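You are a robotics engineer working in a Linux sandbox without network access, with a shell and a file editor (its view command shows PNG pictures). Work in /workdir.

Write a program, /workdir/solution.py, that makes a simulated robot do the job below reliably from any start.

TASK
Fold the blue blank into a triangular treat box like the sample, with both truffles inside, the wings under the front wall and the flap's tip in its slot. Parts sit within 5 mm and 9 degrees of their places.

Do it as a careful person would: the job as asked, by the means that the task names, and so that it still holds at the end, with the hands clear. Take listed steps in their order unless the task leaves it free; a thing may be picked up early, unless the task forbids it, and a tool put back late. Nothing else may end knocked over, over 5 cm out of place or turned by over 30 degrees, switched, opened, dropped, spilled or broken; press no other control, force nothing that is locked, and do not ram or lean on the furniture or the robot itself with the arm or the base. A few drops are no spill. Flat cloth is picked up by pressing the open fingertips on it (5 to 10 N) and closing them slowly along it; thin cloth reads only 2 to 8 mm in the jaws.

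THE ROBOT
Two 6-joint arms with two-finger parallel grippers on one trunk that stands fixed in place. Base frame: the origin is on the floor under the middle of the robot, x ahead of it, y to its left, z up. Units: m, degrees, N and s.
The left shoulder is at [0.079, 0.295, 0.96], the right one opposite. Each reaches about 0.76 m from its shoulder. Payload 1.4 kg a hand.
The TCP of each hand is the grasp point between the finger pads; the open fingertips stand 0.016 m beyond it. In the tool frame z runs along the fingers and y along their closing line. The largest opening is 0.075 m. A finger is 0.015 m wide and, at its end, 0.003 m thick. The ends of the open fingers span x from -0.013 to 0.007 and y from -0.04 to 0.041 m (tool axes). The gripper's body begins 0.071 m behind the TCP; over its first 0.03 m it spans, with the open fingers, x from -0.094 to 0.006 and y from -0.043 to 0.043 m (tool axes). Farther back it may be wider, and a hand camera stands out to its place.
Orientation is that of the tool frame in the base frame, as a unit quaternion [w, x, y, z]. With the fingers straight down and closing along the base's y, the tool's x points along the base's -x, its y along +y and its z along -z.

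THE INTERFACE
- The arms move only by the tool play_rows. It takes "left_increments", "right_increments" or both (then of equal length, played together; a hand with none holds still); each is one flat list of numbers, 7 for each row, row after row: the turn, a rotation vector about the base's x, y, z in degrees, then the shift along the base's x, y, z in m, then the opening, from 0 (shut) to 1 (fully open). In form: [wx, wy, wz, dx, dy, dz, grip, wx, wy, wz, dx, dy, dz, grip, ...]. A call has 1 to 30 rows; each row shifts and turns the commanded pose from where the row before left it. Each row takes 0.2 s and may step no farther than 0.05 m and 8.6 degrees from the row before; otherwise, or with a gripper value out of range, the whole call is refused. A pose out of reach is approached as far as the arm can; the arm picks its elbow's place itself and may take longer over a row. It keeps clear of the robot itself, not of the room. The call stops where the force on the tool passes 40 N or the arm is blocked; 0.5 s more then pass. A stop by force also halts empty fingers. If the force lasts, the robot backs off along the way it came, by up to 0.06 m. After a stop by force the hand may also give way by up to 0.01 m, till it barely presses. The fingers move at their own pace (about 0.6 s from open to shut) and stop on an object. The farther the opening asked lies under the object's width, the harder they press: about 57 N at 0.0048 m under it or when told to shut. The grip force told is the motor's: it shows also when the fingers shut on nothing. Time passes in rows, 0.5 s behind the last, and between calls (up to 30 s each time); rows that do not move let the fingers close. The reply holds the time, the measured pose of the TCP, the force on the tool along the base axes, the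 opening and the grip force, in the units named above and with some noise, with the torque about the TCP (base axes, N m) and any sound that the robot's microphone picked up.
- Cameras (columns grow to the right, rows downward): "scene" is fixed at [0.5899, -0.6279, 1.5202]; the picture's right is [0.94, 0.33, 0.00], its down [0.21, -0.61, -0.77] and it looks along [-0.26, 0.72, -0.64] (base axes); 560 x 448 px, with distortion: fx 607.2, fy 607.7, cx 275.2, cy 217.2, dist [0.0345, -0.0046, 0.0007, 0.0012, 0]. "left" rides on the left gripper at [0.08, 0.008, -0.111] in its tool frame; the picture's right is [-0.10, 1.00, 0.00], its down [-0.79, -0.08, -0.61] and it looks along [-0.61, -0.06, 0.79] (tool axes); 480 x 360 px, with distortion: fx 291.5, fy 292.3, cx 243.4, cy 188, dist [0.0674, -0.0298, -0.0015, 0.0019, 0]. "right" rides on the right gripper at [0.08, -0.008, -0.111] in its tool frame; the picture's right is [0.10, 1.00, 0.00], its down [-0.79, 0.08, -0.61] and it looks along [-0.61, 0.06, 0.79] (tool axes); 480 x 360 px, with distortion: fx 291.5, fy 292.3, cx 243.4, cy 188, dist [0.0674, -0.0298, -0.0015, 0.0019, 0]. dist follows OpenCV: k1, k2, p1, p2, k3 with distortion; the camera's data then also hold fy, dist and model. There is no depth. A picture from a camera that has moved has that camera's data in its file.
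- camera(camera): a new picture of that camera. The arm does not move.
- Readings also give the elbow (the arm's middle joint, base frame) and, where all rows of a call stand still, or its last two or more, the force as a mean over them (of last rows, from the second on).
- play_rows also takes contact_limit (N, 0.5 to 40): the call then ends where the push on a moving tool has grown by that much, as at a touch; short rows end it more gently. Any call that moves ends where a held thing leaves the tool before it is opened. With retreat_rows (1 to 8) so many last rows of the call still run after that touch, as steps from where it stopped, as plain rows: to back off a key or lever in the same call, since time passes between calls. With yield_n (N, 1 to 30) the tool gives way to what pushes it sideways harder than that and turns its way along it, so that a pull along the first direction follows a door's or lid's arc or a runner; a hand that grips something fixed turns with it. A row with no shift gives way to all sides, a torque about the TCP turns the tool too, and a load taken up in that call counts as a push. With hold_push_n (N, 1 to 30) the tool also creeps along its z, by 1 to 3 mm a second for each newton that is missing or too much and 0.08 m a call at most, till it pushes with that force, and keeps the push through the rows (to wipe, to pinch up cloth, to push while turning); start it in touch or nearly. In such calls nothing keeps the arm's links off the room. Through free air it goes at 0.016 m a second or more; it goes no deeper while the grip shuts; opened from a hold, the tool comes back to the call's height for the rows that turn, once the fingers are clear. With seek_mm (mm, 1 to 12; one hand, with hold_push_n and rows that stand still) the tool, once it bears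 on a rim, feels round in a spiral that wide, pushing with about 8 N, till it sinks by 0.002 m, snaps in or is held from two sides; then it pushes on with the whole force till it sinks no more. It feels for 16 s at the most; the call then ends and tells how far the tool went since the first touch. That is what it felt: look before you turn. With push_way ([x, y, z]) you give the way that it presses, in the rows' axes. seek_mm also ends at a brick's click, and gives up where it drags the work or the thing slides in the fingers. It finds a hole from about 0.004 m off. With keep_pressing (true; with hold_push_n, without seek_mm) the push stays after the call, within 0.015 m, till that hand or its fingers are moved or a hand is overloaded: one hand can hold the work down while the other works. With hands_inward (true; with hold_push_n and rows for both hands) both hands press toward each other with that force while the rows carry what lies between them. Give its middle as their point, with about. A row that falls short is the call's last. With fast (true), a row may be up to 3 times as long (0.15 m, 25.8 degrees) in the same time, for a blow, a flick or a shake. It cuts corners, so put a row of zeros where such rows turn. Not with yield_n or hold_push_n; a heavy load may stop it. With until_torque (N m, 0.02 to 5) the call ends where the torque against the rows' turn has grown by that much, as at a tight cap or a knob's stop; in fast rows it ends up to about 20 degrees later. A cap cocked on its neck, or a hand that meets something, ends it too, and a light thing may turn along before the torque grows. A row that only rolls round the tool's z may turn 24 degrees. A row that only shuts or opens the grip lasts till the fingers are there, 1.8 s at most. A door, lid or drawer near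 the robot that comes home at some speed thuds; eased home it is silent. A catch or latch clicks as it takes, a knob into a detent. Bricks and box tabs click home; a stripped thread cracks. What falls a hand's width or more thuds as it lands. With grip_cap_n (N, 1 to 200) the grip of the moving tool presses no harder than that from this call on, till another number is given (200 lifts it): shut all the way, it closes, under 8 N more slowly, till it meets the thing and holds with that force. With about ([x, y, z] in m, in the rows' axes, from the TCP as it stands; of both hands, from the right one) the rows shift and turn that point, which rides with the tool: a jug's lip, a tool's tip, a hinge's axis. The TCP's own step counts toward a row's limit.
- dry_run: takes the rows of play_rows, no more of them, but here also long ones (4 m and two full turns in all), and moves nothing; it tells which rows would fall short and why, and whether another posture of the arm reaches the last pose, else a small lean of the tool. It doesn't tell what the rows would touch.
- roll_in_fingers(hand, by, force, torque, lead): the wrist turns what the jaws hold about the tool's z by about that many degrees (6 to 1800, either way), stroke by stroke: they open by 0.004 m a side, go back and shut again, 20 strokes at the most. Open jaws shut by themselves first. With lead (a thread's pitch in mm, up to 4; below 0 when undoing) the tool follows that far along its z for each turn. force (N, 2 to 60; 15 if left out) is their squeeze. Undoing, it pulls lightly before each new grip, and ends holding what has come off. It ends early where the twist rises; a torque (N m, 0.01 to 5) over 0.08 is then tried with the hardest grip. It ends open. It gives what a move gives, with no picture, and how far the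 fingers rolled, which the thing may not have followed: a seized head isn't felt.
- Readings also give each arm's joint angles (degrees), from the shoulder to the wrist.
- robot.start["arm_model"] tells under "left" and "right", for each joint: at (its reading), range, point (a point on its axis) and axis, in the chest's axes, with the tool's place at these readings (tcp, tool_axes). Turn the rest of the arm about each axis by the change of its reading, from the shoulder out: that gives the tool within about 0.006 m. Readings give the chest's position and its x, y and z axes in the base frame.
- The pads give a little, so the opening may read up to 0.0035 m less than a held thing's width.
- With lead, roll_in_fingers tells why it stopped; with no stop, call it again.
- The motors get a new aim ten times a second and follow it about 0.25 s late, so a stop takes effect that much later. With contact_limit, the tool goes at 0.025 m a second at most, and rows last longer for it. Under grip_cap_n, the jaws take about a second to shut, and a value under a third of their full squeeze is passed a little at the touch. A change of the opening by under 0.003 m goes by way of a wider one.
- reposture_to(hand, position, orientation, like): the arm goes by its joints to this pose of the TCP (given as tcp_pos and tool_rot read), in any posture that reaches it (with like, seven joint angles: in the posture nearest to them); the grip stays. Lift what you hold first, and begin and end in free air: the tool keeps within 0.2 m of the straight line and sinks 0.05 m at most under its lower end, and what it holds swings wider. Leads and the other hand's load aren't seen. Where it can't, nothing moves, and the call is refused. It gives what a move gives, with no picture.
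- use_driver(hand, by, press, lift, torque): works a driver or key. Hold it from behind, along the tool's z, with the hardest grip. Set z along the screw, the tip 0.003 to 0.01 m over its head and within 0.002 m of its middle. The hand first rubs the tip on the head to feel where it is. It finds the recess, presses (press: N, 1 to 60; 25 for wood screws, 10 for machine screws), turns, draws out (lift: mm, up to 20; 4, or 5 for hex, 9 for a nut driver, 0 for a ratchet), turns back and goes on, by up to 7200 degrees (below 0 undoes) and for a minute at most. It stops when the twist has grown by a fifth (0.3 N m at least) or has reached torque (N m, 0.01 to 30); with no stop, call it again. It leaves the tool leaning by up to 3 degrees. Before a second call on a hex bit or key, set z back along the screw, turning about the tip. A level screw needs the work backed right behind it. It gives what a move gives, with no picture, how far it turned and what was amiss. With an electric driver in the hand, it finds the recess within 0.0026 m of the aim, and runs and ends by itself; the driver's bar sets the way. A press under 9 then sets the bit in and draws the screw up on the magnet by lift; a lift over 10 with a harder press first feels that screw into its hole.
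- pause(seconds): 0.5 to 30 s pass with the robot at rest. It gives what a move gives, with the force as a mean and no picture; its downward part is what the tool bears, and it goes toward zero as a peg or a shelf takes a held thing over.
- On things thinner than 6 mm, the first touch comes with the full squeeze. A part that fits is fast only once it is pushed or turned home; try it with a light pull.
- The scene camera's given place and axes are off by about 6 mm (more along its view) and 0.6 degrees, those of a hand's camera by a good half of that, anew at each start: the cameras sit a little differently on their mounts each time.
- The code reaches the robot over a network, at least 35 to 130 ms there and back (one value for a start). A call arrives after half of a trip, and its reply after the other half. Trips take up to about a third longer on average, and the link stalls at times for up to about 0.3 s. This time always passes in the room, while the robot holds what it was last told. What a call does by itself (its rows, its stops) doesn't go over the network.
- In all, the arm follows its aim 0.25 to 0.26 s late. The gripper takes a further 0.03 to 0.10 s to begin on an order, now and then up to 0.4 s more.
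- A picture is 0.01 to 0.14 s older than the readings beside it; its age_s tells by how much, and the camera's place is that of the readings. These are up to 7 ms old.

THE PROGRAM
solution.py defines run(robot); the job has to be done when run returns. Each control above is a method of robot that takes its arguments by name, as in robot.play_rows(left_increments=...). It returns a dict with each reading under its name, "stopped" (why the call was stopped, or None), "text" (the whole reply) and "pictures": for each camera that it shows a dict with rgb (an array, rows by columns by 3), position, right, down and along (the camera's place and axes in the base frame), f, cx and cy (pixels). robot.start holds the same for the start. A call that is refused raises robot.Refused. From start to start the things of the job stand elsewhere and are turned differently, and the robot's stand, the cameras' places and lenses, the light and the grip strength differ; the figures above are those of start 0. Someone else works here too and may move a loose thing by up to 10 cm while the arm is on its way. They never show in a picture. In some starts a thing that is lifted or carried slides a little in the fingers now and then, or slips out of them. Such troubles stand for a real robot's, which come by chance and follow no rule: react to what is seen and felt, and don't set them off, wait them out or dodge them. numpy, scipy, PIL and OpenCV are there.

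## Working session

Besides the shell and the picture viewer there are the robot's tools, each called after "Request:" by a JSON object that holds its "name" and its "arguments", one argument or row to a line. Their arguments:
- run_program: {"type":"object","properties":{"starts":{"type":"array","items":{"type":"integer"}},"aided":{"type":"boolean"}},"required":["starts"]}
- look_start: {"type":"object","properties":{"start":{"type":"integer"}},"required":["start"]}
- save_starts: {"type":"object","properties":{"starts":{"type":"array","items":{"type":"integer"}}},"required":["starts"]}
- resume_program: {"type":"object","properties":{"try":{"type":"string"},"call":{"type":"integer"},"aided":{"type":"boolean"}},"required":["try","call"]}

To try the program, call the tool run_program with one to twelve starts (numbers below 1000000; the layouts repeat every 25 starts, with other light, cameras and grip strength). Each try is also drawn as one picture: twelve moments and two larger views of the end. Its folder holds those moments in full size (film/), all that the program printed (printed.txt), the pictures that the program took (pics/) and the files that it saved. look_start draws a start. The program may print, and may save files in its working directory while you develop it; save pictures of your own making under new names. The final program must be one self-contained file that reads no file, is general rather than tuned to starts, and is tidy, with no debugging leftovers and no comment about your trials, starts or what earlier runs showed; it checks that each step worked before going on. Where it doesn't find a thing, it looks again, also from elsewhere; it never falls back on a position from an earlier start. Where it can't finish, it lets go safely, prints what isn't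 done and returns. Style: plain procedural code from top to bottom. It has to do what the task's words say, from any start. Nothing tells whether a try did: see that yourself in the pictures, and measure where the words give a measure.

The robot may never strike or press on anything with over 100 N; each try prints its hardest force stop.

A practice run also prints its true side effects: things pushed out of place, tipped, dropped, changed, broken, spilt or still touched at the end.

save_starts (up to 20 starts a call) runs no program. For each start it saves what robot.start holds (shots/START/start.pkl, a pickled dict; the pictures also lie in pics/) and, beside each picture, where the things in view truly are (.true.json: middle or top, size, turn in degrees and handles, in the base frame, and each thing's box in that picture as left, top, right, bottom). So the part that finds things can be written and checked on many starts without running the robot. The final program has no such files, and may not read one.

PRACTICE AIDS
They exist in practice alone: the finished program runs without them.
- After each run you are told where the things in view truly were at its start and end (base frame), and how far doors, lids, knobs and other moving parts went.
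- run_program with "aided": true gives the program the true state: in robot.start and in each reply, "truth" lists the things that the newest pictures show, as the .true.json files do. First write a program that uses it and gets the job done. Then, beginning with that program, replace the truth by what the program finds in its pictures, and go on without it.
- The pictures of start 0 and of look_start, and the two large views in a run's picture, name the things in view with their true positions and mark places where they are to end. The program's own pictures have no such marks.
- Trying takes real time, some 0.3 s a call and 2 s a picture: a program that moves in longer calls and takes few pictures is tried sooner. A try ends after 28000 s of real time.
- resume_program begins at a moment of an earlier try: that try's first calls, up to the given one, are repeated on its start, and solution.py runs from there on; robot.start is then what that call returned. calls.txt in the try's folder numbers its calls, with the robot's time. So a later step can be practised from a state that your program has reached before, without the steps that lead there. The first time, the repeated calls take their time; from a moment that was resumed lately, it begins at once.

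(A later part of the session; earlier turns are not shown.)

```bash
cd /workdir && cat p2/c_ctl.py
```

```text
# ---------------------------------------------------------------- moving the arms

HANDS = ('left', 'right')
FULL_OPENING = 75.0
FRICTION = np.radians([0.38, 1.3, 0.68, 0.95, 0.8, 0.72])  # how far a moving joint trails its command
SAG = np.radians([0, -0.3, 0, -0.1, 0, 0])
STIFFNESS = np.array([80, 80, 80, 10, 10, 10]) * 1000.0  # N mm per radian
# corners of the gripper's body and camera, from the fingertips
BULK = [(x, y, z) for y in (-43, 43) for x, z in ((-98, -86), (2, -86), (-98, -130))] + [(96, -30, -120), (96, 30, -120)]

# The estimate: both arms' joint errors, the blank's place and its crease angles.
ERRORS = {'left': slice(0, 6), 'right': slice(6, 12)}
PLACE = slice(12, 15)
ANGLES = slice(15, 23)
SLOT_OF = {n: 15 + k for k, n in enumerate(FOLDS)}

state = {}


class Trouble(Exception):
    """A step did not work."""


class Slipped(Trouble):
    """The jaws lost their hold."""


def read_arm(reply, hand):
    arm = state[hand]
    w, x, y, z = reply[hand + '_tool_rot']
    pose = frame(Rotation.from_quat([x, y, z, w]).as_matrix(), np.array(reply[hand + '_tcp_pos']) * 1000) @ TIP
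    arm['q'] = inverse(arm, pose, np.radians(reply[hand + '_joint angles'])[JOINTS])
    arm['width'], arm['squeeze'] = reply[hand + '_width'] * 1000, reply[hand + '_gripper_force']
    arm['torque'] = np.array(reply[hand + '_torque'])


def set_up(robot):
    state.update(robot=robot, estimate=np.zeros(23), sounds='', doubt={},
                 covariance=np.diag(np.array([1, 1.5, 1.5, 3, 3, 3] * 2 + [15, 15, 3] + [0.3] * 8) ** 2))
    for hand in HANDS:
        arm = state[hand] = make_arm(robot.start, hand)
        read_arm(robot.start, hand)
        arm.update(command=arm['q'], aim=arm['q'], way=np.zeros(6), press=0, opening=FULL_OPENING, seen=False)


def errors(hand):
    return np.radians(state['estimate'][ERRORS[hand]])


def tip_pose(hand, key='q'):
    return forward(state[hand], state[hand][key] + errors(hand))


def joints_for(hand, pose, near):
    return inverse(state[hand], pose, near + errors(hand)) - errors(hand)


def heading(hand, point):
    """Direction and distance from the arm's shoulder to a point."""
    x, y = (point[:2] - state[hand]['point'][0][:2])
    return np.degrees(np.arctan2(y, x)), np.hypot(x, y)


def leeway(hand, poses):
    """The least room, in degrees to a joint limit or mm of the gripper's body to the table, along the poses."""
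    arm, room = state[hand], np.inf
    way, _ = heading(hand, poses[0][:3, 3])
    q = np.radians([way, 40, 70, 70, 90, 0])
    for pose in between(forward(arm, q), poses[0], 200, 30)[:-1]:
        q = joints_for(hand, pose, q)
    for pose in poses:
        q = joints_for(hand, pose, q)
        if np.abs(gap(forward(arm, q + errors(hand)), pose)).max() > 0.05:
            return -90
        limits = np.degrees(np.r_[q - arm['range'][:, 0], arm['range'][:, 1] - q])
        room = min(room, limits.min(), np.degrees(q[2]) - 15, apply(pose, BULK)[:, 2].min() - TABLE - 5)
    return room


def choose(hand, poses_for, options, what):
    """The first option whose poses leave the arm good room, else the roomiest."""
    best, most = None, 4
    for option in options:
        room = leeway(hand, poses_for(option))
        if room >= 10:
            return option
        if room > most:
            best, most = option, room
    if best is None:
        raise Trouble('%s is out of reach' % what)
    return best


def play(rows_of, still=2, cap=200):
    """Send each hand its rows (joint command, opening), then some rows that stand still."""
    numbers = {hand: [] for hand in rows_of}
    for k in range(max(map(len, rows_of.values())) + still):
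        steps = {}
        for hand, rows in rows_of.items():
            arm = state[hand]
            before = forward(arm, arm['command']) @ inv(TIP)
            arm['command'], arm['opening'] = rows[min(k, len(rows) - 1)]
            d = gap(before, forward(arm, arm['command']) @ inv(TIP))
            steps[hand] = np.r_[np.degrees(d[3:]), d[:3] / 1000]
        parts = 1 + int(max(max(np.linalg.norm(s[:3]) / 8.4, np.linalg.norm(s[3:]) / 0.048) for s in steps.values()))
        for hand, s in steps.items():
            numbers[hand] += [[*(s / parts), np.clip(state[hand]['opening'] / FULL_OPENING, 0, 1)]] * parts
    count = len(numbers[hand])
    for chunk in np.array_split(np.arange(count), -(-count // 30)):
        reply = state['robot'].play_rows(**{hand + '_increments': np.array(rows)[chunk].ravel().tolist()
                                            for hand, rows in numbers.items()}, grip_cap_n=cap)
        for hand in HANDS:
            read_arm(reply, hand)
        state['sounds'] += reply['text'] if 'click' in reply['text'] else ''
        if reply['stopped']:
            for hand in rows_of:
                state[hand].update(command=state[hand]['q'], aim=state[hand]['q'], press=0)
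            raise (Slipped if 'held thing' in reply['stopped'] else Trouble)('the arm was ' + reply['stopped'])


def plan(hand, poses, opening=None, press=0, step=20, turn=5):
    """Rows through the poses, leading the joints by their friction and by the downward press (N).

    A press is taken off before the hand moves, and put on gently at the first pose."""
    arm, rows = state[hand], []

    def add(width):
        lead = SAG + FRICTION * arm['way'] - forward(arm, arm['aim'], True)[1][2] * arm['press'] / STIFFNESS
        rows.append((arm['aim'] + lead, width))

    openings = np.broadcast_to(arm['opening'] if opening is None else opening, len(poses))
    previous = arm['q']
    if press < arm['press']:
        arm['press'] = press
        add(arm['opening'])
    for pose, width in zip(poses, openings):
        for point in between(tip_pose(hand, 'aim'), pose, step, turn):
            q = joints_for(hand, point, arm['aim'])
            if (q < arm['range'][:, 0] + 0.03).any() or (q > arm['range'][:, 1] - 0.03).any() or q[2] < 0.2:
                raise Trouble('a pose is out of the %s arm\'s reach' % hand)
            arm['way'] = np.clip(arm['way'] + (q - previous) / np.radians(0.12), -1, 1)
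            arm['aim'] = previous = q
            add(width)
        while arm['press'] < press:
            arm['press'] = min(press, arm['press'] + np.clip(arm['press'], 2, 6))
            add(width)
    return rows


def move(hand, *poses, still=2, cap=200, **how):
    play({hand: plan(hand, list(poses), **how)}, still, cap)


def settle(hand, tolerance=0.8):
    """Work the joints up to their aim, in free air."""
    arm = state[hand]
    for _ in range(4):
        T, J = forward(arm, arm['q'], True)
        if np.linalg.norm(gap(T, forward(arm, arm['aim']))[:3]) < tolerance:
            return
        missing, lag = arm['aim'] - arm['q'], arm['command'] - arm['q'] - SAG
        arm['way'] = np.sign(missing) * (np.abs(missing) * np.linalg.norm(J[:3], axis=0) > tolerance / 3)
        lead = arm['aim'] + arm['way'] * np.maximum(0.9 * FRICTION, arm['way'] * lag)
        play({hand: [(np.where(arm['way'], lead, arm['q'] + lag / 2) + SAG, arm['opening'])]})


def grip(hand, opening, still=3, cap=200):
    play({hand: [(state[hand]['command'], opening)]}, still, cap)


def eased(hand, pose):
    """The pose, its fingers tilted away from the shoulder as far as the arm's reach needs."""
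    spot = shift(*pose[:3, 3]) @ turn_z(heading(hand, pose[:3, 3])[0])
    tilts = [spot @ turn_y(-tilt) @ inv(spot) @ pose for tilt in range(0, 61, 4)]
    return choose(hand, lambda tilted: [tilted], tilts, 'a pose')


def travel(hand, pose, opening=None, height=90):
    """Go to a pose by way of free air, at least that high over the table."""
    arm, rows = state[hand], []
    for k, stop in enumerate((tip_pose(hand, 'aim'), pose)):
        above = eased(hand, shift(z=max(0, TABLE + height - stop[2, 3])) @ stop)
        q = arm['aim']
        for point in between(tip_pose(hand, 'aim'), above, 100, 20):
            q = joints_for(hand, eased(hand, point) if k else point, q)
        stops = np.linspace(arm['aim'], q, 2 + int(np.degrees(np.abs(q - arm['aim']).max()) / 7))[1:]
        rows += plan(hand, [forward(arm, joints + errors(hand)) for joints in stops], opening if k else None, step=45, turn=8)
    play({hand: rows + plan(hand, [pose], opening, step=25, turn=7)})


def upright(hand, point, tilt):
    """A pose at the point, the fingers tilted away from the shoulder."""
    return shift(*point) @ turn_z(heading(hand, np.array(point))[0]) @ turn_y(-tilt) @ DOWN


# ---------------------------------------------------------------- keeping track of the blank


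def blank():
    return panel_frames(state['estimate'][PLACE], state['estimate'][ANGLES])


def angle_of(name):
    return state['estimate'][SLOT_OF[name]]


def crease(name):
    """Frame on a crease: x along the parent's plane toward the panel, y along the crease, z off the inner face."""
    return blank()[PANELS[name][0]] @ CREASE[name]


def expect(name, angle, spread):
    """Note the angle that a crease should have now, and how unsure that is."""
    k = SLOT_OF[name]
    state['estimate'][k] = angle
    state['covariance'][k, :] = state['covariance'][:, k] = 0
    state['covariance'][k, k] = 0.3 ** 2
    state['doubt'][name] = spread


def may_have_moved(distance, turn):
    state['doubt']['place'] = np.maximum(state['doubt'].get('place', 0), (distance, turn))


def calibrate_camera(hand, picture):
    """Find the camera's place on the hand from the fully open fingertips."""
    arm = state[hand]
    ends = np.array([[2, -39.3, 0], [2, 39.3, 0]])
    pixels = [fingertip_pixel(picture, guess) for guess in project(picture, arm['mount_read'], ends)]
    if pixels[0] is None or pixels[1] is None:
        return False
    d = rays(picture, arm['mount_read'], pixels)
    depth = np.linalg.lstsq(np.c_[-d[0], d[1]], ends[1] - ends[0], rcond=None)[0]
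    arm['mount'] = frame(arm['mount_read'][:3, :3], ends.mean(0) - depth @ d / 2)
    return True


def search(picture, blue, view, estimate, doubt):
    """Scan the doubtful place and angles for the best match with the picture."""
    known = np.isfinite(blue).astype(np.float32)
    blurred = cv2.GaussianBlur(np.nan_to_num(blue), (0, 0), 2) / (cv2.GaussianBlur(known, (0, 0), 2) + 1e-6)
    blurred[known == 0] = np.nan
    estimate = estimate.copy()
    distance, turn = doubt['place']
    cell = max(2.5, distance / 12)
    grid = np.stack(np.meshgrid(*[np.arange(-distance, distance + 0.1, cell)] * 2), -1).reshape(-1, 2)
    trials = []
    for yaw in np.linspace(-turn, turn, 1 + 2 * int(np.ceil(turn / 2.5))):
        camera, frames = view(estimate + np.eye(23)[14] * yaw)
        index, _, normal, _ = expected_edges(picture, camera, frames)
        if len(index):
            pixels = project(picture, camera, rim_points(frames, index) + np.c_[grid, np.zeros(len(grid))][:, None])
            scores = edge_score(blurred, pixels, normal, 2 + cell)
            trials.append((scores.max(), *grid[scores.argmax()], yaw))
    if trials:
        estimate[PLACE] += max(trials)[1:]
    for name in FOLDS:
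        if doubt[name] > 4:
            trials, now = [], estimate[SLOT_OF[name]]
            for change in np.arange(-3, max(110, now + 20), 6 if name == 'tip' else 3) - now:
                _, pixels, normal, _ = expected_edges(picture, *view(estimate + np.eye(23)[SLOT_OF[name]] * change))
                score = edge_score(blurred, pixels, normal, 3) - len(pixels) * 0.3 if len(pixels) else 0
                trials.append((score - 2 * np.log1p((change / doubt[name]) ** 2), change))
            estimate[SLOT_OF[name]] += max(trials)[1]
    return estimate


def fit_picture(hand, picture, doubt):
    """The estimate and covariance that fit the picture, and per panel how many plain edge points match and show."""
    arm, blue, prior = state[hand], blueness(picture), state['estimate']
    q = inverse(arm, camera_pose(picture) @ inv(arm['mount_read']), arm['q'])
    drift = np.zeros(23)
    drift[ERRORS[hand]] = 0.15, 0.15, 0.15, 0.6, 0.4, 0.3
    drift[PLACE] = np.array(doubt['place'])[[0, 0, 1]] / 2 if 'place' in doubt else 0.2
    drift[ANGLES] = [doubt.get(n, 0.5) for n in FOLDS]
    information = np.linalg.inv(state['covariance'] + np.diag(drift ** 2))

    def view(x):
        return forward(arm, q + np.radians(x[ERRORS[hand]])) @ arm['mount'], panel_frames(x[PLACE], x[ANGLES])

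    def across(x):
        camera, frames = view(x)
        return (project(picture, camera, rim_points(frames, index[found])) * normal[found]).sum(1)

    scan = np.maximum(doubt.get('place', 0), (2.5, 1) if arm['seen'] else (45, 10))
    unsure = np.hypot(np.sqrt(np.diag(state['covariance'])), drift)[ANGLES]
    x = search(picture, blue, view, prior, dict(zip(FOLDS, unsure), place=scan))
    prior = np.r_[prior[:ANGLES.start], x[ANGLES]]
    for reach in (9, 6, 4, 3, 3) if scan[0] < 40 else (20, 14, 9, 6, 4, 3, 3):
        index, pixels, normal, step = expected_edges(picture, *view(x))
        offset = find_steps(blue, pixels, normal, step, reach) if len(index) else np.zeros(0)
        found = np.isfinite(offset)
        if found.sum() < 20:
            return None
        here = across(x)
        J = np.stack([across(x + d) - here for d in np.eye(23) * 0.01], 1) / 0.01
        change = np.zeros(23)
        for _ in range(5):
            miss = offset[found] - J @ change
            weight = step[found] ** 2 / (1 + (miss * 4 / reach) ** 2) / (reach / 1.5) ** 2
            change = np.linalg.solve(information + (J.T * weight) @ J, (J.T * weight) @ offset[found] + information @ (prior - x))
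        x = x + change
    plain = (step == 1) & np.isfinite(sample(blue, pixels + 4 * normal) + sample(blue, pixels - 4 * normal))
    matched = np.bincount(RIM_OWNER[index[found][plain[found] & (np.abs(miss) < 1.5)]], minlength=len(NAMES))
    shown = np.bincount(RIM_OWNER[index[plain]], minlength=len(NAMES))
    state['fits'] = state.get('fits', []) + [dict(x=x, view=view(x), picture=picture, pixels=pixels, found=found, miss=miss, matched=matched, shown=shown)]
    return dict(estimate=x, covariance=np.linalg.inv(information + (J.T * weight) @ J), matched=matched, shown=shown)


def look(hand):
    """Fit the blank to a new picture of the hand's camera and update the estimate; False if it does not fit."""
    arm, picture = state[hand], state['robot'].camera(camera=hand)['pictures'][hand]
    if not arm['seen'] and arm['width'] > FULL_OPENING - 2 and not calibrate_camera(hand, picture):
        return False
    fit = fit_picture(hand, picture, state['doubt'])
    if fit is None:
        return False
    astray = [n for n, matched, shown in zip(NAMES, fit['matched'], fit['shown']) if shown > 2 * matched + 3 and n in FOLDS]
    if astray:
        again = fit_picture(hand, picture, {**state['doubt'], **dict.fromkeys(astray, 25)})
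        if again and (2 * again['matched'] - again['shown']).sum() > (2 * fit['matched'] - fit['shown']).sum() + 6:
            fit = again
    if fit['matched'].sum() < max(25, 0.75 * fit['shown'].sum()):
        return False
    state.update(estimate=fit['estimate'], covariance=fit['covariance'], doubt={})
    arm['seen'] = True
    return True
```

```bash
cd /workdir && cat p2/d_fold.py
```

```text
# ---------------------------------------------------------------- creasing, with the left hand
# The fingers close across the crease: the inner one is on the parent's side, the outer one
# beyond the panel. Lean is their turn about the crease, tilt their slant along it.

TILTS = (8, 12, 16, 20, 25, 30, 35, 40)
JAW_STEP = 3.5  # smaller changes of the opening go by way of a wider one
LENGTH = {'front': 68, 'back': 73, 'flap': 44.5, 'tip': 9.1, 'left end': 58.4, 'right end': 58.4}


def outward(H):
    """+1 if the frame's y points away from the left shoulder, else -1."""
    return 1 if H[:2, 1] @ (H[:2, 3] - state['left']['point'][0][:2]) > 0 else -1


def fingers(H, x, y, z, lean, tilt, side):
    return H @ shift(x, y, z) @ turn_y(-lean) @ turn_z(90 * side) @ turn_y(-tilt) @ DOWN


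def astride(name, inner, y, lean, opening, tilt, lift=0):
    """The pose with the inner fingertip at x = inner on the parent, pressed flat on the table."""
    H = blank()['base'] @ CREASE[name]
    return fingers(H, inner + opening / 2 * cos(lean), y, lift + 0.04 * tilt + opening / 2 * sin(lean), lean, tilt, outward(H))


def height_of(name):
    """How high a panel reaches over the table."""
    return apply(blank()[name], OUTLINE[name])[:, 2].max() - TABLE


def overview(hand, height, lean=0, back=0):
    middle = blank()['base'][:3, 3]
    return eased(hand, shift(*middle) @ turn_z(heading(hand, middle)[0] + lean) @ shift(20 - back) @ turn_x(lean)
                 @ shift(z=height) @ turn_y(-8) @ DOWN)


def survey(hand='left'):
    """Look at the whole blank from above, from other sides too if need be."""
    for height, lean, back in ((85, 0, 0), (110, 20, 0), (110, -20, 0), (170, 0, 30)):
        travel(hand, overview(hand, height, lean, back), FULL_OPENING)
        if look(hand):
            return
        may_have_moved(40, 15)
    raise Trouble('the blank is not to be seen')


def back_off(hand, distance=30):
    pose = tip_pose(hand, 'aim')
    move(hand, *[eased(hand, pose @ shift(z=-d)) for d in (distance / 2, distance)], still=1)


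def aim(hand, pose, opening):
    """Go to a pose near the blank and look from there; pose() follows the estimate."""
    for _ in range(3):
        travel(hand, eased(hand, pose()), opening)
        if not look(hand):
            may_have_moved(30, 12)
            survey(hand)
        elif np.linalg.norm(gap(tip_pose(hand), pose())[:3]) < 20:
            return
    raise Trouble('the blank does not stay in view')


def pushed(spot, way, angle):
    """How the flat blank moves in its own frame when its edge is pushed at spot until it has turned by angle."""
    middle, gyration = np.array([0, 11]), 75
    lever = (spot[0] - middle[0]) * sin(way) - (spot[1] - middle[1]) * cos(way)
    pivot = shift(*(middle + gyration ** 2 / lever * np.array([-sin(way), cos(way)])))
    return pivot @ turn_z(np.sign(lever) * angle) @ inv(pivot)


def place_of(T):
    return np.array([*T[:2, 3], np.degrees(np.arctan2(T[1, 0], T[0, 0]))])


def push_flat(cost):
    """Push an edge of the flat blank along the table with a finger's inner face, to the place of least cost."""
    edges = [((50, -90), 180), ((38, -103), 90), ((50, 95), 180), ((25, 134.2), -137), ((86, -37.8), 120), ((84, 14), -120)]
    edges += [((-x, y), 180 - way) for (x, y), way in edges]
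    pushes = sorted(((spot, way, angle) for spot, way in edges for angle in (10, 20, 32)
                     if apply(blank()['base'], (spot[0] - 10 * cos(way), spot[1] - 10 * sin(way), 0))[0] > state['home'][0] - 85),
                    key=lambda push: cost(place_of(blank()['base'] @ pushed(*push))))

    def poses(option):
        (spot, way, angle), lean, tilt = option
        edge = shift(*spot) @ turn_z(way + 180)
        side = outward(blank()['base'] @ pushed(spot, way, angle / 2) @ edge)
        stops = [(0, 10, 35), (0, 10, 0)] + [(a, -12 * (a > 0), 0) for a in np.linspace(0, angle, 5)]
        return [fingers(blank()['base'] @ pushed(spot, way, a) @ edge, x - 20 * cos(lean), 0, z + 20 * sin(lean), -lean, tilt, side)
                for a, x, z in stops]
    options = [(push, lean, tilt) for push in pushes[:12] for lean, tilt in ((10, 10), (10, 25), (28, 10), (28, 25), (10, 40))]
    option = choose('left', poses, options, 'the blank')
    aim('left', lambda: poses(option)[0], 40)
    move('left', *poses(option)[1:], press=5, step=8)
    state['estimate'][PLACE] = way_to(place_of(blank()['base'] @ pushed(*option[0])))[-1]
    may_have_moved(20 + option[0][2] / 2, 8 + option[0][2] / 2)
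    survey()


def lift_poses(name, y, tilt):
    return [astride(name, 0, y, lean, LENGTH[name], tilt) for lean in (0, 28, 56)]


def lift(name, y):
    """First fold of a flat panel: catch its edge against the pinned crease and lean the hand over."""
    length = LENGTH[name]
    tilt = choose('left', lambda t: lift_poses(name, y, t), TILTS, 'the ' + name)
    opening = min(FULL_OPENING, length + 6)
    inner, lean = length + 2.5 - opening, -0.5
    aim('left', lambda: astride(name, inner, y, 0, opening, tilt, 35 + height_of(name)), opening)
    move('left', astride(name, inner, y, lean, opening, tilt, 6))
    settle('left')
    for _ in range(7):
        pressed = astride(name, inner, y, lean, opening, tilt)
        move('left', pressed, press=20, still=3)
        uneven = state['left']['torque'] @ crease(name)[:3, 1] / (0.01 * opening) - 0.1
        st('down %.1f %.2f' % (lean, uneven), name=name)
        if abs(uneven) < 0.3:
            break
        lean -= np.clip(uneven * 0.75, -0.8, 0.8)
    for cap, still in ((5, 6), (9, 2)):
        try:
            grip('left', opening - 15, still, cap)
        except Slipped:
            move('left', pressed, press=20, cap=5)
        st('caught', name=name)
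        if state['left']['width'] < opening - 2.5:
            break
    inner, poses = length - 0.5 - state['left']['width'], []
    for angle in np.arange(8, 57, 8):
        x, z = length * cos(angle) - min(inner, 0), length * sin(angle)
        poses.append(astride(name, inner, y, lean + np.degrees(np.arctan2(z, x)), np.hypot(x, z) - max(inner, 0), tilt))
    move('left', *poses, press=20, turn=8.4, still=0, cap=10)
    st('leaned', cam='left', name=name)
    move('left', poses[-1], opening=min(FULL_OPENING, state['left']['width'] + 10), still=1)
    back_off('left')
    expect(name, rest_angle(angle), 10)
    may_have_moved(8, 4)


def bend_tip():
    """Pinch the tip, which stands off the table, and turn it up over the flap."""
    def pose(way, tilt, drop=0, opening=0):
        slope = angle_of('back') + angle_of('flap')
        H = crease('tip') @ turn_y(slope) @ shift(z=-drop)
        spot = way if drop else slope + angle_of('tip')
        return fingers(H, 3.5 * cos(spot) + opening / 2 * sin(way), 0, 3.5 * sin(spot) - opening / 2 * cos(way), way - 90, tilt, outward(H))
    first = max(42, angle_of('back') + angle_of('flap') + angle_of('tip'))
    drop = crease('tip')[2, 3] - TABLE - 10
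    tilt = choose('left', lambda t: [pose(first, t, 0, 14) @ shift(z=-20), pose(first, t), pose(120, t, drop)], TILTS, 'the tip')
    aim('left', lambda: pose(first, tilt, 0, 14) @ shift(z=-40), 30)
    move('left', pose(first, tilt, 0, 18) @ shift(z=-10), opening=14, step=10)
    settle('left')
    look('left')
    move('left', pose(first, tilt, 0, 15), step=5)
    settle('left')
    st('around', cam='left', name='tip')
    move('left', *[pose(first, tilt, 0, w) for w in (10, 5, 0)], opening=[9, 4.5, 0], still=3)
    st('pinched', cam='left', name='tip')
    move('left', *[pose(first + (120 - first) * t, tilt, drop * t) for t in np.linspace(0.1, 1, 10)], turn=8)
    st('rolled', cam='left', name='tip')
    move('left', *[pose(120 - 45 * t, tilt, drop * (1.01 - t)) for t in np.linspace(0.2, 1, 5)], turn=8, still=1)
    let_go(10)
    may_have_moved(10, 5)


def inspect_tip(expected):
    """Look at the tip from the outer side and, if it stands high, from the inner side too; gives its angle."""
    expect('tip', expected, 25)
    state['doubt'].update(flap=8, back=6)
    for lean in (-32, 32):
        aim('left', lambda: fingers(crease('tip'), -lean / 2, 15 * outward(crease('tip')), 40, lean - angle_of('flap') / 2, 8,
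                                    outward(crease('tip'))), 50)
        if angle_of('tip') < 50:
            break
        state['doubt']['tip'] = 12
    return angle_of('tip')


def held(name, depth, y, angle, tilt, side, place=None, lag=0):
    """The pose that pinches a panel at this angle, depth from its crease; lag turns the hand on about the pinch."""
    base = blank()['base'] if place is None else shift(place[0], place[1], TABLE) @ turn_z(place[2])
    return fingers(base @ CREASE[name], depth * cos(angle), y, depth * sin(angle), angle - 90 + lag, tilt, side)


def reach_for(name, length, y, angle, tilt, side):
    """The pose from which the fingers slide over a raised panel's edge."""
    return held(name, length, y, angle_of(name), tilt, side, lag=angle - angle_of(name)) @ shift(z=-8)


def pinch(name, length, y, tilt, side, angle):
    """Take a raised panel by its edge, bringing it to the given angle; gives the depth of the pinch from the crease."""
    def approach():
        now = angle_of(name)
        slant, inset = angle - now, min(14, (length * sin(now) - 6) / sin(angle))
        return held(name, length - inset / cos(slant), y, now, tilt, side, lag=slant), inset * np.tan(np.radians(abs(slant))), inset / cos(slant)
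    aim('left', lambda: approach()[0] @ shift(z=-45), 30)
    pose, spread, inset = approach()
    across = np.sign(angle - angle_of(name)) * np.sign(pose[:3, 1] @ crease(name)[:3, 0])
    pose = pose @ shift(y=across * spread / 2)
    move('left', pose @ shift(z=-15), pose, opening=spread + 12, step=10)
    settle('left', 1.5)
    st('around', cam='left', name=name)
    depth = length - inset
    steps = [held(name, depth, y, a, tilt, side, lag=angle - a) for a in np.linspace(angle_of(name), angle, 4)]
    move('left', *steps, opening=[spread + 3, max(spread / 2, 0), 0, 0], step=30, still=3)
    st('pinched', cam='left', name=name)
    return depth


def let_go(opening=14):
    grip('left', opening, still=2)
    back_off('left')


def fold(name):
    """Pinch a lifted panel and bend it over; the table holds the base."""
    side, length, start = outward(crease(name)), LENGTH[name], max(52, angle_of(name))
    deepest, tilt = choose('left', lambda option: [reach_for(name, length, 0, start, option[1], side)] + [
        held(name, length - 14, 0, a, option[1], side) for a in (start, 90, option[0])],
        [(deepest, tilt) for deepest in (142, 130) for tilt in TILTS], 'the ' + name)
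    depth = pinch(name, length, 0, tilt, side, start)
    move('left', *[held(name, depth, 0, a, tilt, side) for a in np.linspace(start, deepest, 14)], press=1, turn=8, still=3)
    st('folded', cam='left', name=name)
    move('left', *[held(name, depth, 0, a, tilt, side) for a in np.linspace(deepest, rest_angle(deepest), 10)], turn=8)
    let_go()
    expect(name, rest_angle(deepest), 6)
    may_have_moved(12, 6)


def way_to(place, count=8):
    now = state['estimate'][PLACE]
    return np.linspace(now, (*place[:2], now[2] + wrap(place[2] - now[2])), count)


def carry(place):
    """Pinch a standing end behind its wing and slide the blank toward a place, as far as the arm can in one grip."""
    def poses(option):
        share, angle, tilt, name, y, side = option
        return [reach_for(name, 46, y, angle_of(name), tilt, side)] + [
            held(name, 32, y, a, tilt, side, stop) for a, stop in zip([angle_of(name)] + [angle] * share, way_to(place, 7))]
    options = [(share, angle, tilt, name, 11 * back, side * back) for share in (6, 5, 4, 3) for angle in (90, 82, 105)
               for tilt, side in ((0, 1), (12, 1), (25, -1), (35, -1)) for name, back in (('left end', -1), ('right end', 1))]
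    share, angle, tilt, name, y, side = choose('left', poses, options, 'the blank\'s next place')
    depth = pinch(name, 46, y, tilt, side, angle_of(name))
    stops = way_to(place, 13)[:2 * share + 1]
    move('left', *[held(name, depth, y, angle, tilt, side, stop) for stop in stops], turn=6, step=10)
    state['estimate'][PLACE] = stops[-1]
    let_go(12)
    may_have_moved(15, 8)


def raise_back():
    """Pinch the near end and tip the base over the back's crease; the table holds the back."""
    def poses(option):
        deepest, angle, tilt = option
        H = crease('back')
        return [reach_for('left end', 46, -11, angle_of('left end'), tilt, -1)] + [
            H @ turn_y(a) @ inv(H) @ held('left end', 32, -11, angle, tilt, -1) for a in np.linspace(0, deepest, 8)]
    option = choose('left', poses, [(deepest, angle, tilt) for deepest in (52, 45) for angle in (90, 82) for tilt in (12, 20)], 'the back')
    pinch('left end', 46, -11, option[2], -1, angle_of('left end'))
    path = poses(option)[1:]
    move('left', *path, turn=8)
    st('tipped', cam='left')
    move('left', *path[::-1], turn=8)
    let_go(12)
    expect('back', rest_angle(option[0]), 8)
    may_have_moved(10, 5)


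def on_wing(name, angle, along=10):
    """The pose that pinches a wing at this angle, the fingers pointing down its crease."""
    H = crease(name)
    up = np.sign(H[2, 1])
    return H @ turn_y(-angle) @ shift(14, up * along) @ turn_x(-90 * up) @ DOWN


def fold_wing(name):
    """Pinch the wing of a standing end and roll it inward, pressing the blank on the table so that it stays."""
    def poses(deepest):
        return [on_wing(name, angle_of(name), 50)] + [on_wing(name, a) for a in np.linspace(angle_of(name), deepest, 18)]
    deepest = choose('left', poses, (148, 142, 136, 130), 'the ' + name)
    aim('left', lambda: on_wing(name, angle_of(name), 55), 24)
    path = poses(deepest)[1:]
    move('left', path[0] @ shift(z=-22), path[0], opening=16, step=10)
    settle('left', 1.5)
    st('around', cam='left', name=name)
    grip('left', 0)
    move('left', *path[:11], press=8, turn=8, still=1)
    st('half', cam='left', name=name)
    move('left', *path[11:], press=8, turn=8, still=3)
    st('rolled %d' % deepest, cam='left', name=name)
    move('left', *[on_wing(name, a) for a in np.linspace(deepest, rest_angle(deepest), 9)], press=8, turn=8, still=0)
    move('left', on_wing(name, rest_angle(deepest)), still=1)
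    let_go(9)
    expect(name, rest_angle(deepest), 10)
    may_have_moved(15, 10)


def scoop_path(name, deepest):
    """Where the inner finger pins the parent, the (lean, opening) of each row, and the angle reached."""
    length, first = LENGTH[name], angle_of(name)
    pinned = min(FULL_OPENING - 4 - length * cos(first), max(length + 3, 28))
    deepest = min(deepest, np.degrees(np.arccos(max(-1, (1 - pinned) / length))))
    keys = [(2, pinned + max(0, length * cos(first)) + 4)]
    for angle in np.arange(first + 10, 100, 10):
        x, z = pinned + length * cos(angle), length * sin(angle)
        lean = np.degrees(np.arctan2(z, x) - np.arcsin(length * sin(first) / np.hypot(x, z)))
        if first < 55 and angle - lean < 62:
            keys.append((lean, x * cos(lean) + z * sin(lean) - 2))
    touch = max(6, min(pinned, length) / 2)
    for x, z in ((0, min(12, length / 2)), (touch * cos(deepest), touch * sin(deepest) + CARD / 2)):
        keys.append((np.degrees(np.arctan2(z, pinned + x)), np.hypot(z, pinned + x)))
    leans, openings = np.array(keys[::-1]).T
    steps = np.linspace(openings[-1], openings[0], 1 + max(2, int((openings[-1] - openings[0]) / JAW_STEP)))
    return pinned, list(zip(np.interp(steps, np.maximum.accumulate(openings), leans), steps)), deepest


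def scoop(name, y, deepest):
    """Pin the parent with one finger and sweep a raised panel over with the other."""
    def poses(tilt):
        pinned, rows, _ = scoop_path(name, deepest)
        return [astride(name, -pinned, y, *row, tilt) for row in (rows[0], max(rows))]
    tilt = choose('left', poses, TILTS, 'the ' + name)
    aim('left', lambda: shift(z=height_of(name) + 25) @ poses(tilt)[0], FULL_OPENING)
    pinned, rows, reached = scoop_path(name, deepest)
    path, openings = [astride(name, -pinned, y, *row, tilt) for row in rows], [row[1] for row in rows]
    move('left', shift(z=6) @ path[0], opening=openings[0], step=12)
    settle('left')
    move('left', path[0], press=10, still=1)
    st('pinned %.0f reach %.0f' % (pinned, reached), name=name)
    move('left', *path[1:], opening=openings[1:], press=10, turn=4, still=4, cap=6)
    st('scooped', cam='left', name=name)
    move('left', *path[-3::-2], path[0], opening=openings[-3::-2] + openings[:1], press=10, turn=8, still=1)
    move('left', eased('left', shift(z=max(height_of(name), LENGTH[name]) + 15) @ path[0]), still=0)
    expect(name, max(angle_of(name), rest_angle(reached)), 6)
    may_have_moved(6, 3)
```

```bash
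cd /workdir && cat p2/e_job.py p2/z_dev.py e15.py mk2.sh out.sh
```

```text
# ---------------------------------------------------------------- the job


def find_blank():
    picture = state['robot'].start['pictures']['scene']
    score, place = flat_candidates(picture, camera_pose(picture))[0]
    state['estimate'][PLACE] = place
    state['home'] = np.array(place[:2])
    survey()
    for lean in (22, -22):
        travel('left', overview('left', 70, lean))
        look('left')


def work_place(turn):
    """The blank's first place, its ridge this far turned from the left arm's direction."""
    return np.array([*state['home'], heading('left', state['home'])[0] + turn])


def askew(place):
    return wrap(place[2] - heading('left', place)[0])


def present_ends():
    """Push the flat blank round until the creases of its ends point along the left arm."""
    def cost(place):
        drift = place[:2] - state['home']
        return (max(0, abs(askew(place) - 82) - 5) + max(0, np.linalg.norm(drift) - 20) / 2
                + max(0, -drift[0] - 10) + max(0, heading('left', place)[1] - 520) / 2)
    for pushes in range(8):
        if cost(state['estimate'][PLACE]) < 12 + 4 * pushes:
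            return
        push_flat(cost)
    raise Trouble('the blank does not turn')


def bring_to(place):
    for _ in range(4):
        now = state['estimate'][PLACE]
        if np.linalg.norm(now[:2] - place[:2]) < 25 and abs(wrap(now[2] - place[2])) < 10:
            return
        carry(place)
        survey()


# ---------------------------------------------------------------- DEV
import pickle
np.set_printoptions(precision=1, suppress=True, linewidth=200)
DEV = dict(calls=0, truth={}, n=0)
class Spy:
    def __init__(s, robot): s.robot = robot; s.start = robot.start; s.Refused = getattr(robot, 'Refused', Exception); s.note(robot.start)
    def note(s, r):
        k = 0
        for t in r.get('truth') or []:
            n = t['name'].replace('blue box blank ', '')
            if 'truffle' in n and 'dish' not in n: n += str(k); k += 1
            DEV['truth'][n] = t
        if r.get('pictures'): DEV['pic'] = r['pictures']
        if 'left_tcp_pos' in r: DEV['last'] = {k: v for k, v in r.items() if k not in ('pictures', 'truth')}
    def __getattr__(s, name):
        def f(**k):
            r = getattr(s.robot, name)(**k); DEV['calls'] += 1; s.note(r)
            t = r.get('text', '')
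            if r.get('stopped'): print('   STOP', DEV['calls'], r['stopped'][:70], r['left_width'], r['left_gripper_force'])
            for w in ('out of reach', 'click', 'thud', 'slid', 'slip'):
                if w in t: print('   !!', DEV['calls'], [l for l in t.split('\n') if w in l][0][:160])
            return r
        return f
def tr():
    T = DEV['truth']
    if 'blue box blank' not in T: return ''
    b = T['blue box blank']
    return 'T %.0f %.0f %.0f %s' % (*np.array(b['centre'][:2]) * 1000, b['yaw'], 't%.0f ' % b['tilt'] if b['tilt'] > .9 else '') + ' '.join('%s=%.0f' % (short(n), T[n]['now']) for n in FOLDS if n in T and abs(T[n]['now']) > 1.5)
def short(n): return n.replace('left ', 'L').replace('right ', 'R')
def where(h, name=None): return (inv(crease(name) if name else blank()['base']) @ tip_pose(h))[:3, 3]
def st(tag, h='left', cam=None, name=None):
    if cam: state['robot'].camera(camera=cam)
    print(' ', tag, DEV['calls'], 'w %.1f f %.1f' % (state[h]['width'], state[h]['squeeze']), 'F', np.array(DEV['last'][h + '_ft_force']), 'tip', where(h, name), tr() if cam else '')
_look = look
def draw_fit(f):
    im = cv2.resize(f['picture']['rgb'][..., ::-1], None, fx=2, fy=2, interpolation=cv2.INTER_CUBIC); cam, fr = f['view']
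    for n in NAMES: cv2.polylines(im, [np.round((project(f['picture'], cam, apply(fr[n], OUTLINE[n])) + .5) * 2 * 8 - 4).astype(np.int32)], True, (0, 255, 255), 1, cv2.LINE_AA, 3)
    good = np.zeros(len(f['pixels']), bool); good[f['found']] = np.abs(f['miss']) < 1.5
    for p, g in zip(f['pixels'], good): cv2.circle(im, tuple(np.round((p + .5) * 2).astype(int).tolist()), 2, (0, 200, 0) if g else (0, 0, 255), -1)
    return im
def errs():
    T = DEV['truth']
    return ' '.join('%s%+.0f' % (short(n), angle_of(n) - T[n]['now']) for n in FOLDS if n in T and abs(angle_of(n) - T[n]['now']) > 2.5)
def look(hand):
    import copy, gzip
    old = where(hand); state.pop('fits', None); before = copy.deepcopy({k: v for k, v in state.items() if k != 'robot'})
    ok = _look(hand); fits = state.pop('fits', [])
    f = ([f for f in fits if f['x'] is state['estimate']] or fits or [None])[-1]
    print('L' + hand[0], DEV['calls'], ok, '%d/%d' % (f['matched'].sum(), f['shown'].sum()) if f else '', 'x2' * (len(fits) > 1), 'j', where(hand) - old, np.round(state['estimate'][PLACE]).astype(int),
          tr() or ' '.join('%s=%.0f' % (short(n), angle_of(n)) for n in FOLDS if abs(angle_of(n)) > 1.5), 'ERR ' + errs() if errs() else '')
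    if f: cv2.imwrite('fit_%03d.jpg' % DEV['calls'], draw_fit(f))
    pickle.dump((hand, before, DEV['pic'], DEV['truth']), gzip.open('look_%03d.pkl' % DEV['calls'], 'wb', 1))
    return ok
def checkpoint(name):
    print('CHECKPOINT', name, DEV['calls']); pickle.dump(({k: v for k, v in state.items() if k != 'robot'}, DEV), open('ck_%s.pkl' % name, 'wb'))
def begin(robot, resume=None):
    if resume:
        import glob
        a, b = pickle.load(open(glob.glob('/workdir/runs/%s_*/ck_%s.pkl' % resume)[0], 'rb')); state.update(a); DEV.update(b); state['robot'] = Spy(robot); [state[h].setdefault('press', 0) for h in HANDS]
    else: set_up(Spy(robot))
def probe(tag, name, h='left'):
    keep = {k: (state[k].copy()) for k in ('estimate', 'covariance', 'doubt')}
    rd = inv(crease(name)) @ tip_pose(h)
    state['covariance'] = state['covariance'] + np.diag([0, 0, 0, 1.5, 1, 1] * 2 + [1, 1, .3] + [0] * 8) ** 2
    ok = _look(h); state.pop('fits', None)
    T = inv(crease(name)) @ tip_pose(h); w = state[h]['width']
    def d(T):
        y = T[:3, 1] * np.sign(T[0, 1]); a, b = T[:3, 3] + y * w / 2, T[:3, 3] - y * w / 2
        return 'A %.1f %.1f B %.1f %.1f lean %.1f' % (a[0], a[2], b[0], b[2], np.degrees(np.arctan2(y[2], y[0])))
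    print(' ', tag, DEV['calls'], ok, 'w %.1f f %.1f' % (w, state[h]['squeeze']), 'F', crease(name)[:3, :3].T @ np.array(DEV['last'][h + '_ft_force']),
          'Ty %.2f' % (crease(name)[:3, 1] @ np.array(DEV['last'][h + '_torque'])), '| read', d(rd), '| cam', d(T), 'dq', (state['estimate'] - keep['estimate'])[ERRORS[h]], 'ang %.0f' % DEV['truth'].get(name, {}).get('now', -1))
    state.update(keep)
def run(robot):
    begin(robot, ('041', 'c3'))
    raise_back(); survey()
    checkpoint('back1')
    bend_tip(); inspect_tip(50)
    checkpoint('tip1')
    if angle_of('tip') < 25: return
    scoop('tip', 0, 178); inspect_tip(95)
    checkpoint('tip2')
    if angle_of('tip') < 80: return
    lift('flap', 0); survey()
    checkpoint('flap1')
#!/bin/bash
cd /workdir; cat p2/a_geom.py p2/b_vis.py p2/c_ctl.py p2/d_fold.py p2/e_job.py p2/z_dev.py $1 > solution.py; python3 -m py_compile solution.py
#!/bin/bash
d=$(ls -d /workdir/runs/* | tail -${2:-1} | head -1); echo $d; cut -c1-${1:-190} $d/printed.txt
```

```bash
cd /workdir && ./out.sh 220; cat show.py; ls runs | tail -5; ls runs/050_start3 runs/050_start3/pics
```

```text
/workdir/runs/050_start3
Ll 209 True 130/133  j [ 1.1 -0.7 -0.4] [491  93 -23] T 490 85 -23 Rend=92 Lend=89 Rwing=69 Lwing=73 ERR Rwing+5 Lwing+8
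  around 214 w 11.6 f 0.0 F [ 5.  -1.1 -0.2] tip [  0.6 -10.   31. ] T 490 85 -23 Rend=92 Lend=89 Rwing=69 Lwing=73
  pinched 216 w 0.4 f 51.5 F [-1.8  1.2 -0.2] tip [  3.4 -10.8  30.8] T 489 85 -23 Rend=92 Lend=89 Rwing=69 Lwing=73
  tipped 218 w 0.4 f 50.8 F [-7.4 -1.4  1.7] tip [-50.9  50.   41.7] T 499 103 -23 t51 back=51 Rend=92 Lend=89 Rwing=69 Lwing=73
Ll 223 True 95/96  j [-0.2  6.1 -0. ] [489  90 -24] T 488 81 -24 back=23 Rend=92 Lend=90 Rwing=69 Lwing=73 ERR Rwing+5 Lwing+8
CHECKPOINT back1 223
Ll 225 True 92/93  j [ 1.4  1.4 -0.2] [488  89 -24] T 488 81 -24 back=23 Rend=92 Lend=90 Rwing=69 Lwing=73 ERR Rwing+5 Lwing+8
Ll 231 True 89/94  j [-1.   0.3 -0.5] [488  89 -24] T 488 79 -24 back=22 Rend=92 Lend=90 Rwing=69 Lwing=73 ERR Rwing+5 Lwing+8
  around 237 w 14.4 f 0.0 F [ 9.8  3.3 -2.2] tip [  4.4   4.5 -10. ] T 483 69 -26 back=21 Rend=92 Lend=90 Rwing=69 Lwing=73
  pinched 239 w 0.0 f 39.0 F [ 7.9  3.8 -3.1] tip [ 1.2  1.8 -3.4] T 483 69 -26 back=21 Rend=92 Lend=90 Rwing=69 Lwing=73
  rolled 241 w 0.0 f 39.0 F [-0.2 -0.6  2.3] tip [-16.9   0.1 -26.3] T 469 40 -30 t1 back=20 Rend=92 Lend=90 Rwing=69 Lwing=73
Ll 246 False   j [0. 0. 0.] [488  89 -24] T 469 40 -29 back=20 Rend=92 Lend=90 Rwing=69 Lwing=73 ERR tip+49 Rwing+5 Lwing+8
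Ll 248 True 111/115  j [-3.8 41.9 -1.3] [471  53 -29] T 469 40 -29 back=20 Rend=92 Lend=90 Rwing=69 Lwing=73 ERR tip+33 Rwing+5 Lwing+8
Ll 250 True 79/82  j [1.1 2.8 0.4] [472  52 -29] T 469 40 -29 back=20 Rend=92 Lend=90 Rwing=69 Lwing=73 ERR flap-3 tip+23 Rwing+5 Lwing+8
CHECKPOINT tip1 250
import sys,glob,cv2,numpy as np
# show.py run_prefix cols scale idx...   (idx = index into pics after the start ones; negative ok)
run=sorted(glob.glob('runs/'+(sys.argv[1] if sys.argv[1]!='-' else '')+'*'))[-1]
f=[x for x in sorted(glob.glob(run+'/pics/*.png'),key=lambda x:int(x.split('/')[-1].split('_')[0])) if '/000_' not in x]
if len(sys.argv)==2: print(run,' '.join('%d:%s'%(i,x.split('/')[-1][:-4]) for i,x in enumerate(f))); sys.exit()
cols=int(sys.argv[2]); sc=float(sys.argv[3]); idx=[]
for a in sys.argv[4:]:
    if ':' in a: idx+=list(range(len(f)))[slice(*[int(x) if x else None for x in a.split(':')])]
    else: idx.append(int(a))
W,H=int(480*sc),int(360*sc); ims=[]
for i in idx:
    im=cv2.resize(cv2.imread(f[i]),(W,H),interpolation=cv2.INTER_CUBIC if sc>1 else cv2.INTER_AREA)
    cv2.putText(im,'%d %s'%(i,f[i].split('/')[-1][:-4]),(3,14),0,0.5,(0,255,255),1); ims.append(im)
while len(ims)%cols: ims.append(ims[0]*0)
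cv2.imwrite('a.png',np.vstack([np.hstack(ims[i:i+cols]) for i in range(0,len(ims),cols)]))
048_start2
048_start22
048_start6
049_start3
050_start3
runs/050_start3:
calls.txt
ck_back1.pkl
ck_tip1.pkl
film
film.png
fit_209.jpg
fit_223.jpg
fit_225.jpg
fit_231.jpg
fit_248.jpg
fit_250.jpg
look_209.pkl
look_223.pkl
look_225.pkl
look_231.pkl
look_246.pkl
look_248.pkl
look_250.pkl
pics
printed.txt
solution.py

runs/050_start3/pics:
250_left.json
250_left.png
252_left.json
252_left.png
257_left.json
257_left.png
259_left.json
259_left.png
261_left.json
261_left.png
267_left.json
267_left.png
269_left.json
269_left.png
275_left.json
275_left.png
282_left.json
282_left.png
284_left.json
284_left.png
286_left.json
286_left.png
291_left.json
291_left.png
293_left.json
293_left.png
296_left.json
296_left.png
```

View /workdir/start0/pics/000_scene.png

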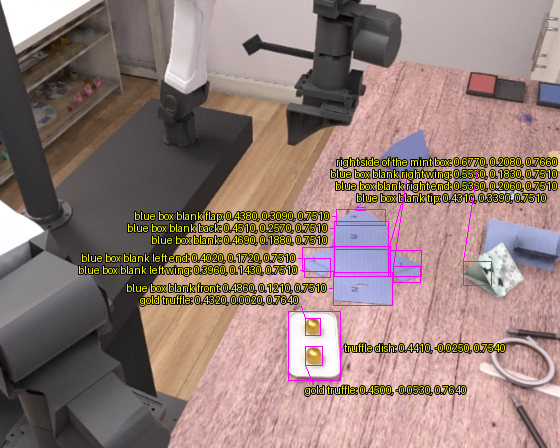

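```bash
cd /workdir && python show.py 050 3 1.2 5 6 7 8 9 10 && python show.py 050
```

```text
runs/050_start3 0:250_left 1:252_left 2:257_left 3:259_left 4:261_left 5:267_left 6:269_left 7:275_left 8:282_left 9:284_left 10:286_left 11:291_left 12:293_left 13:296_left
```

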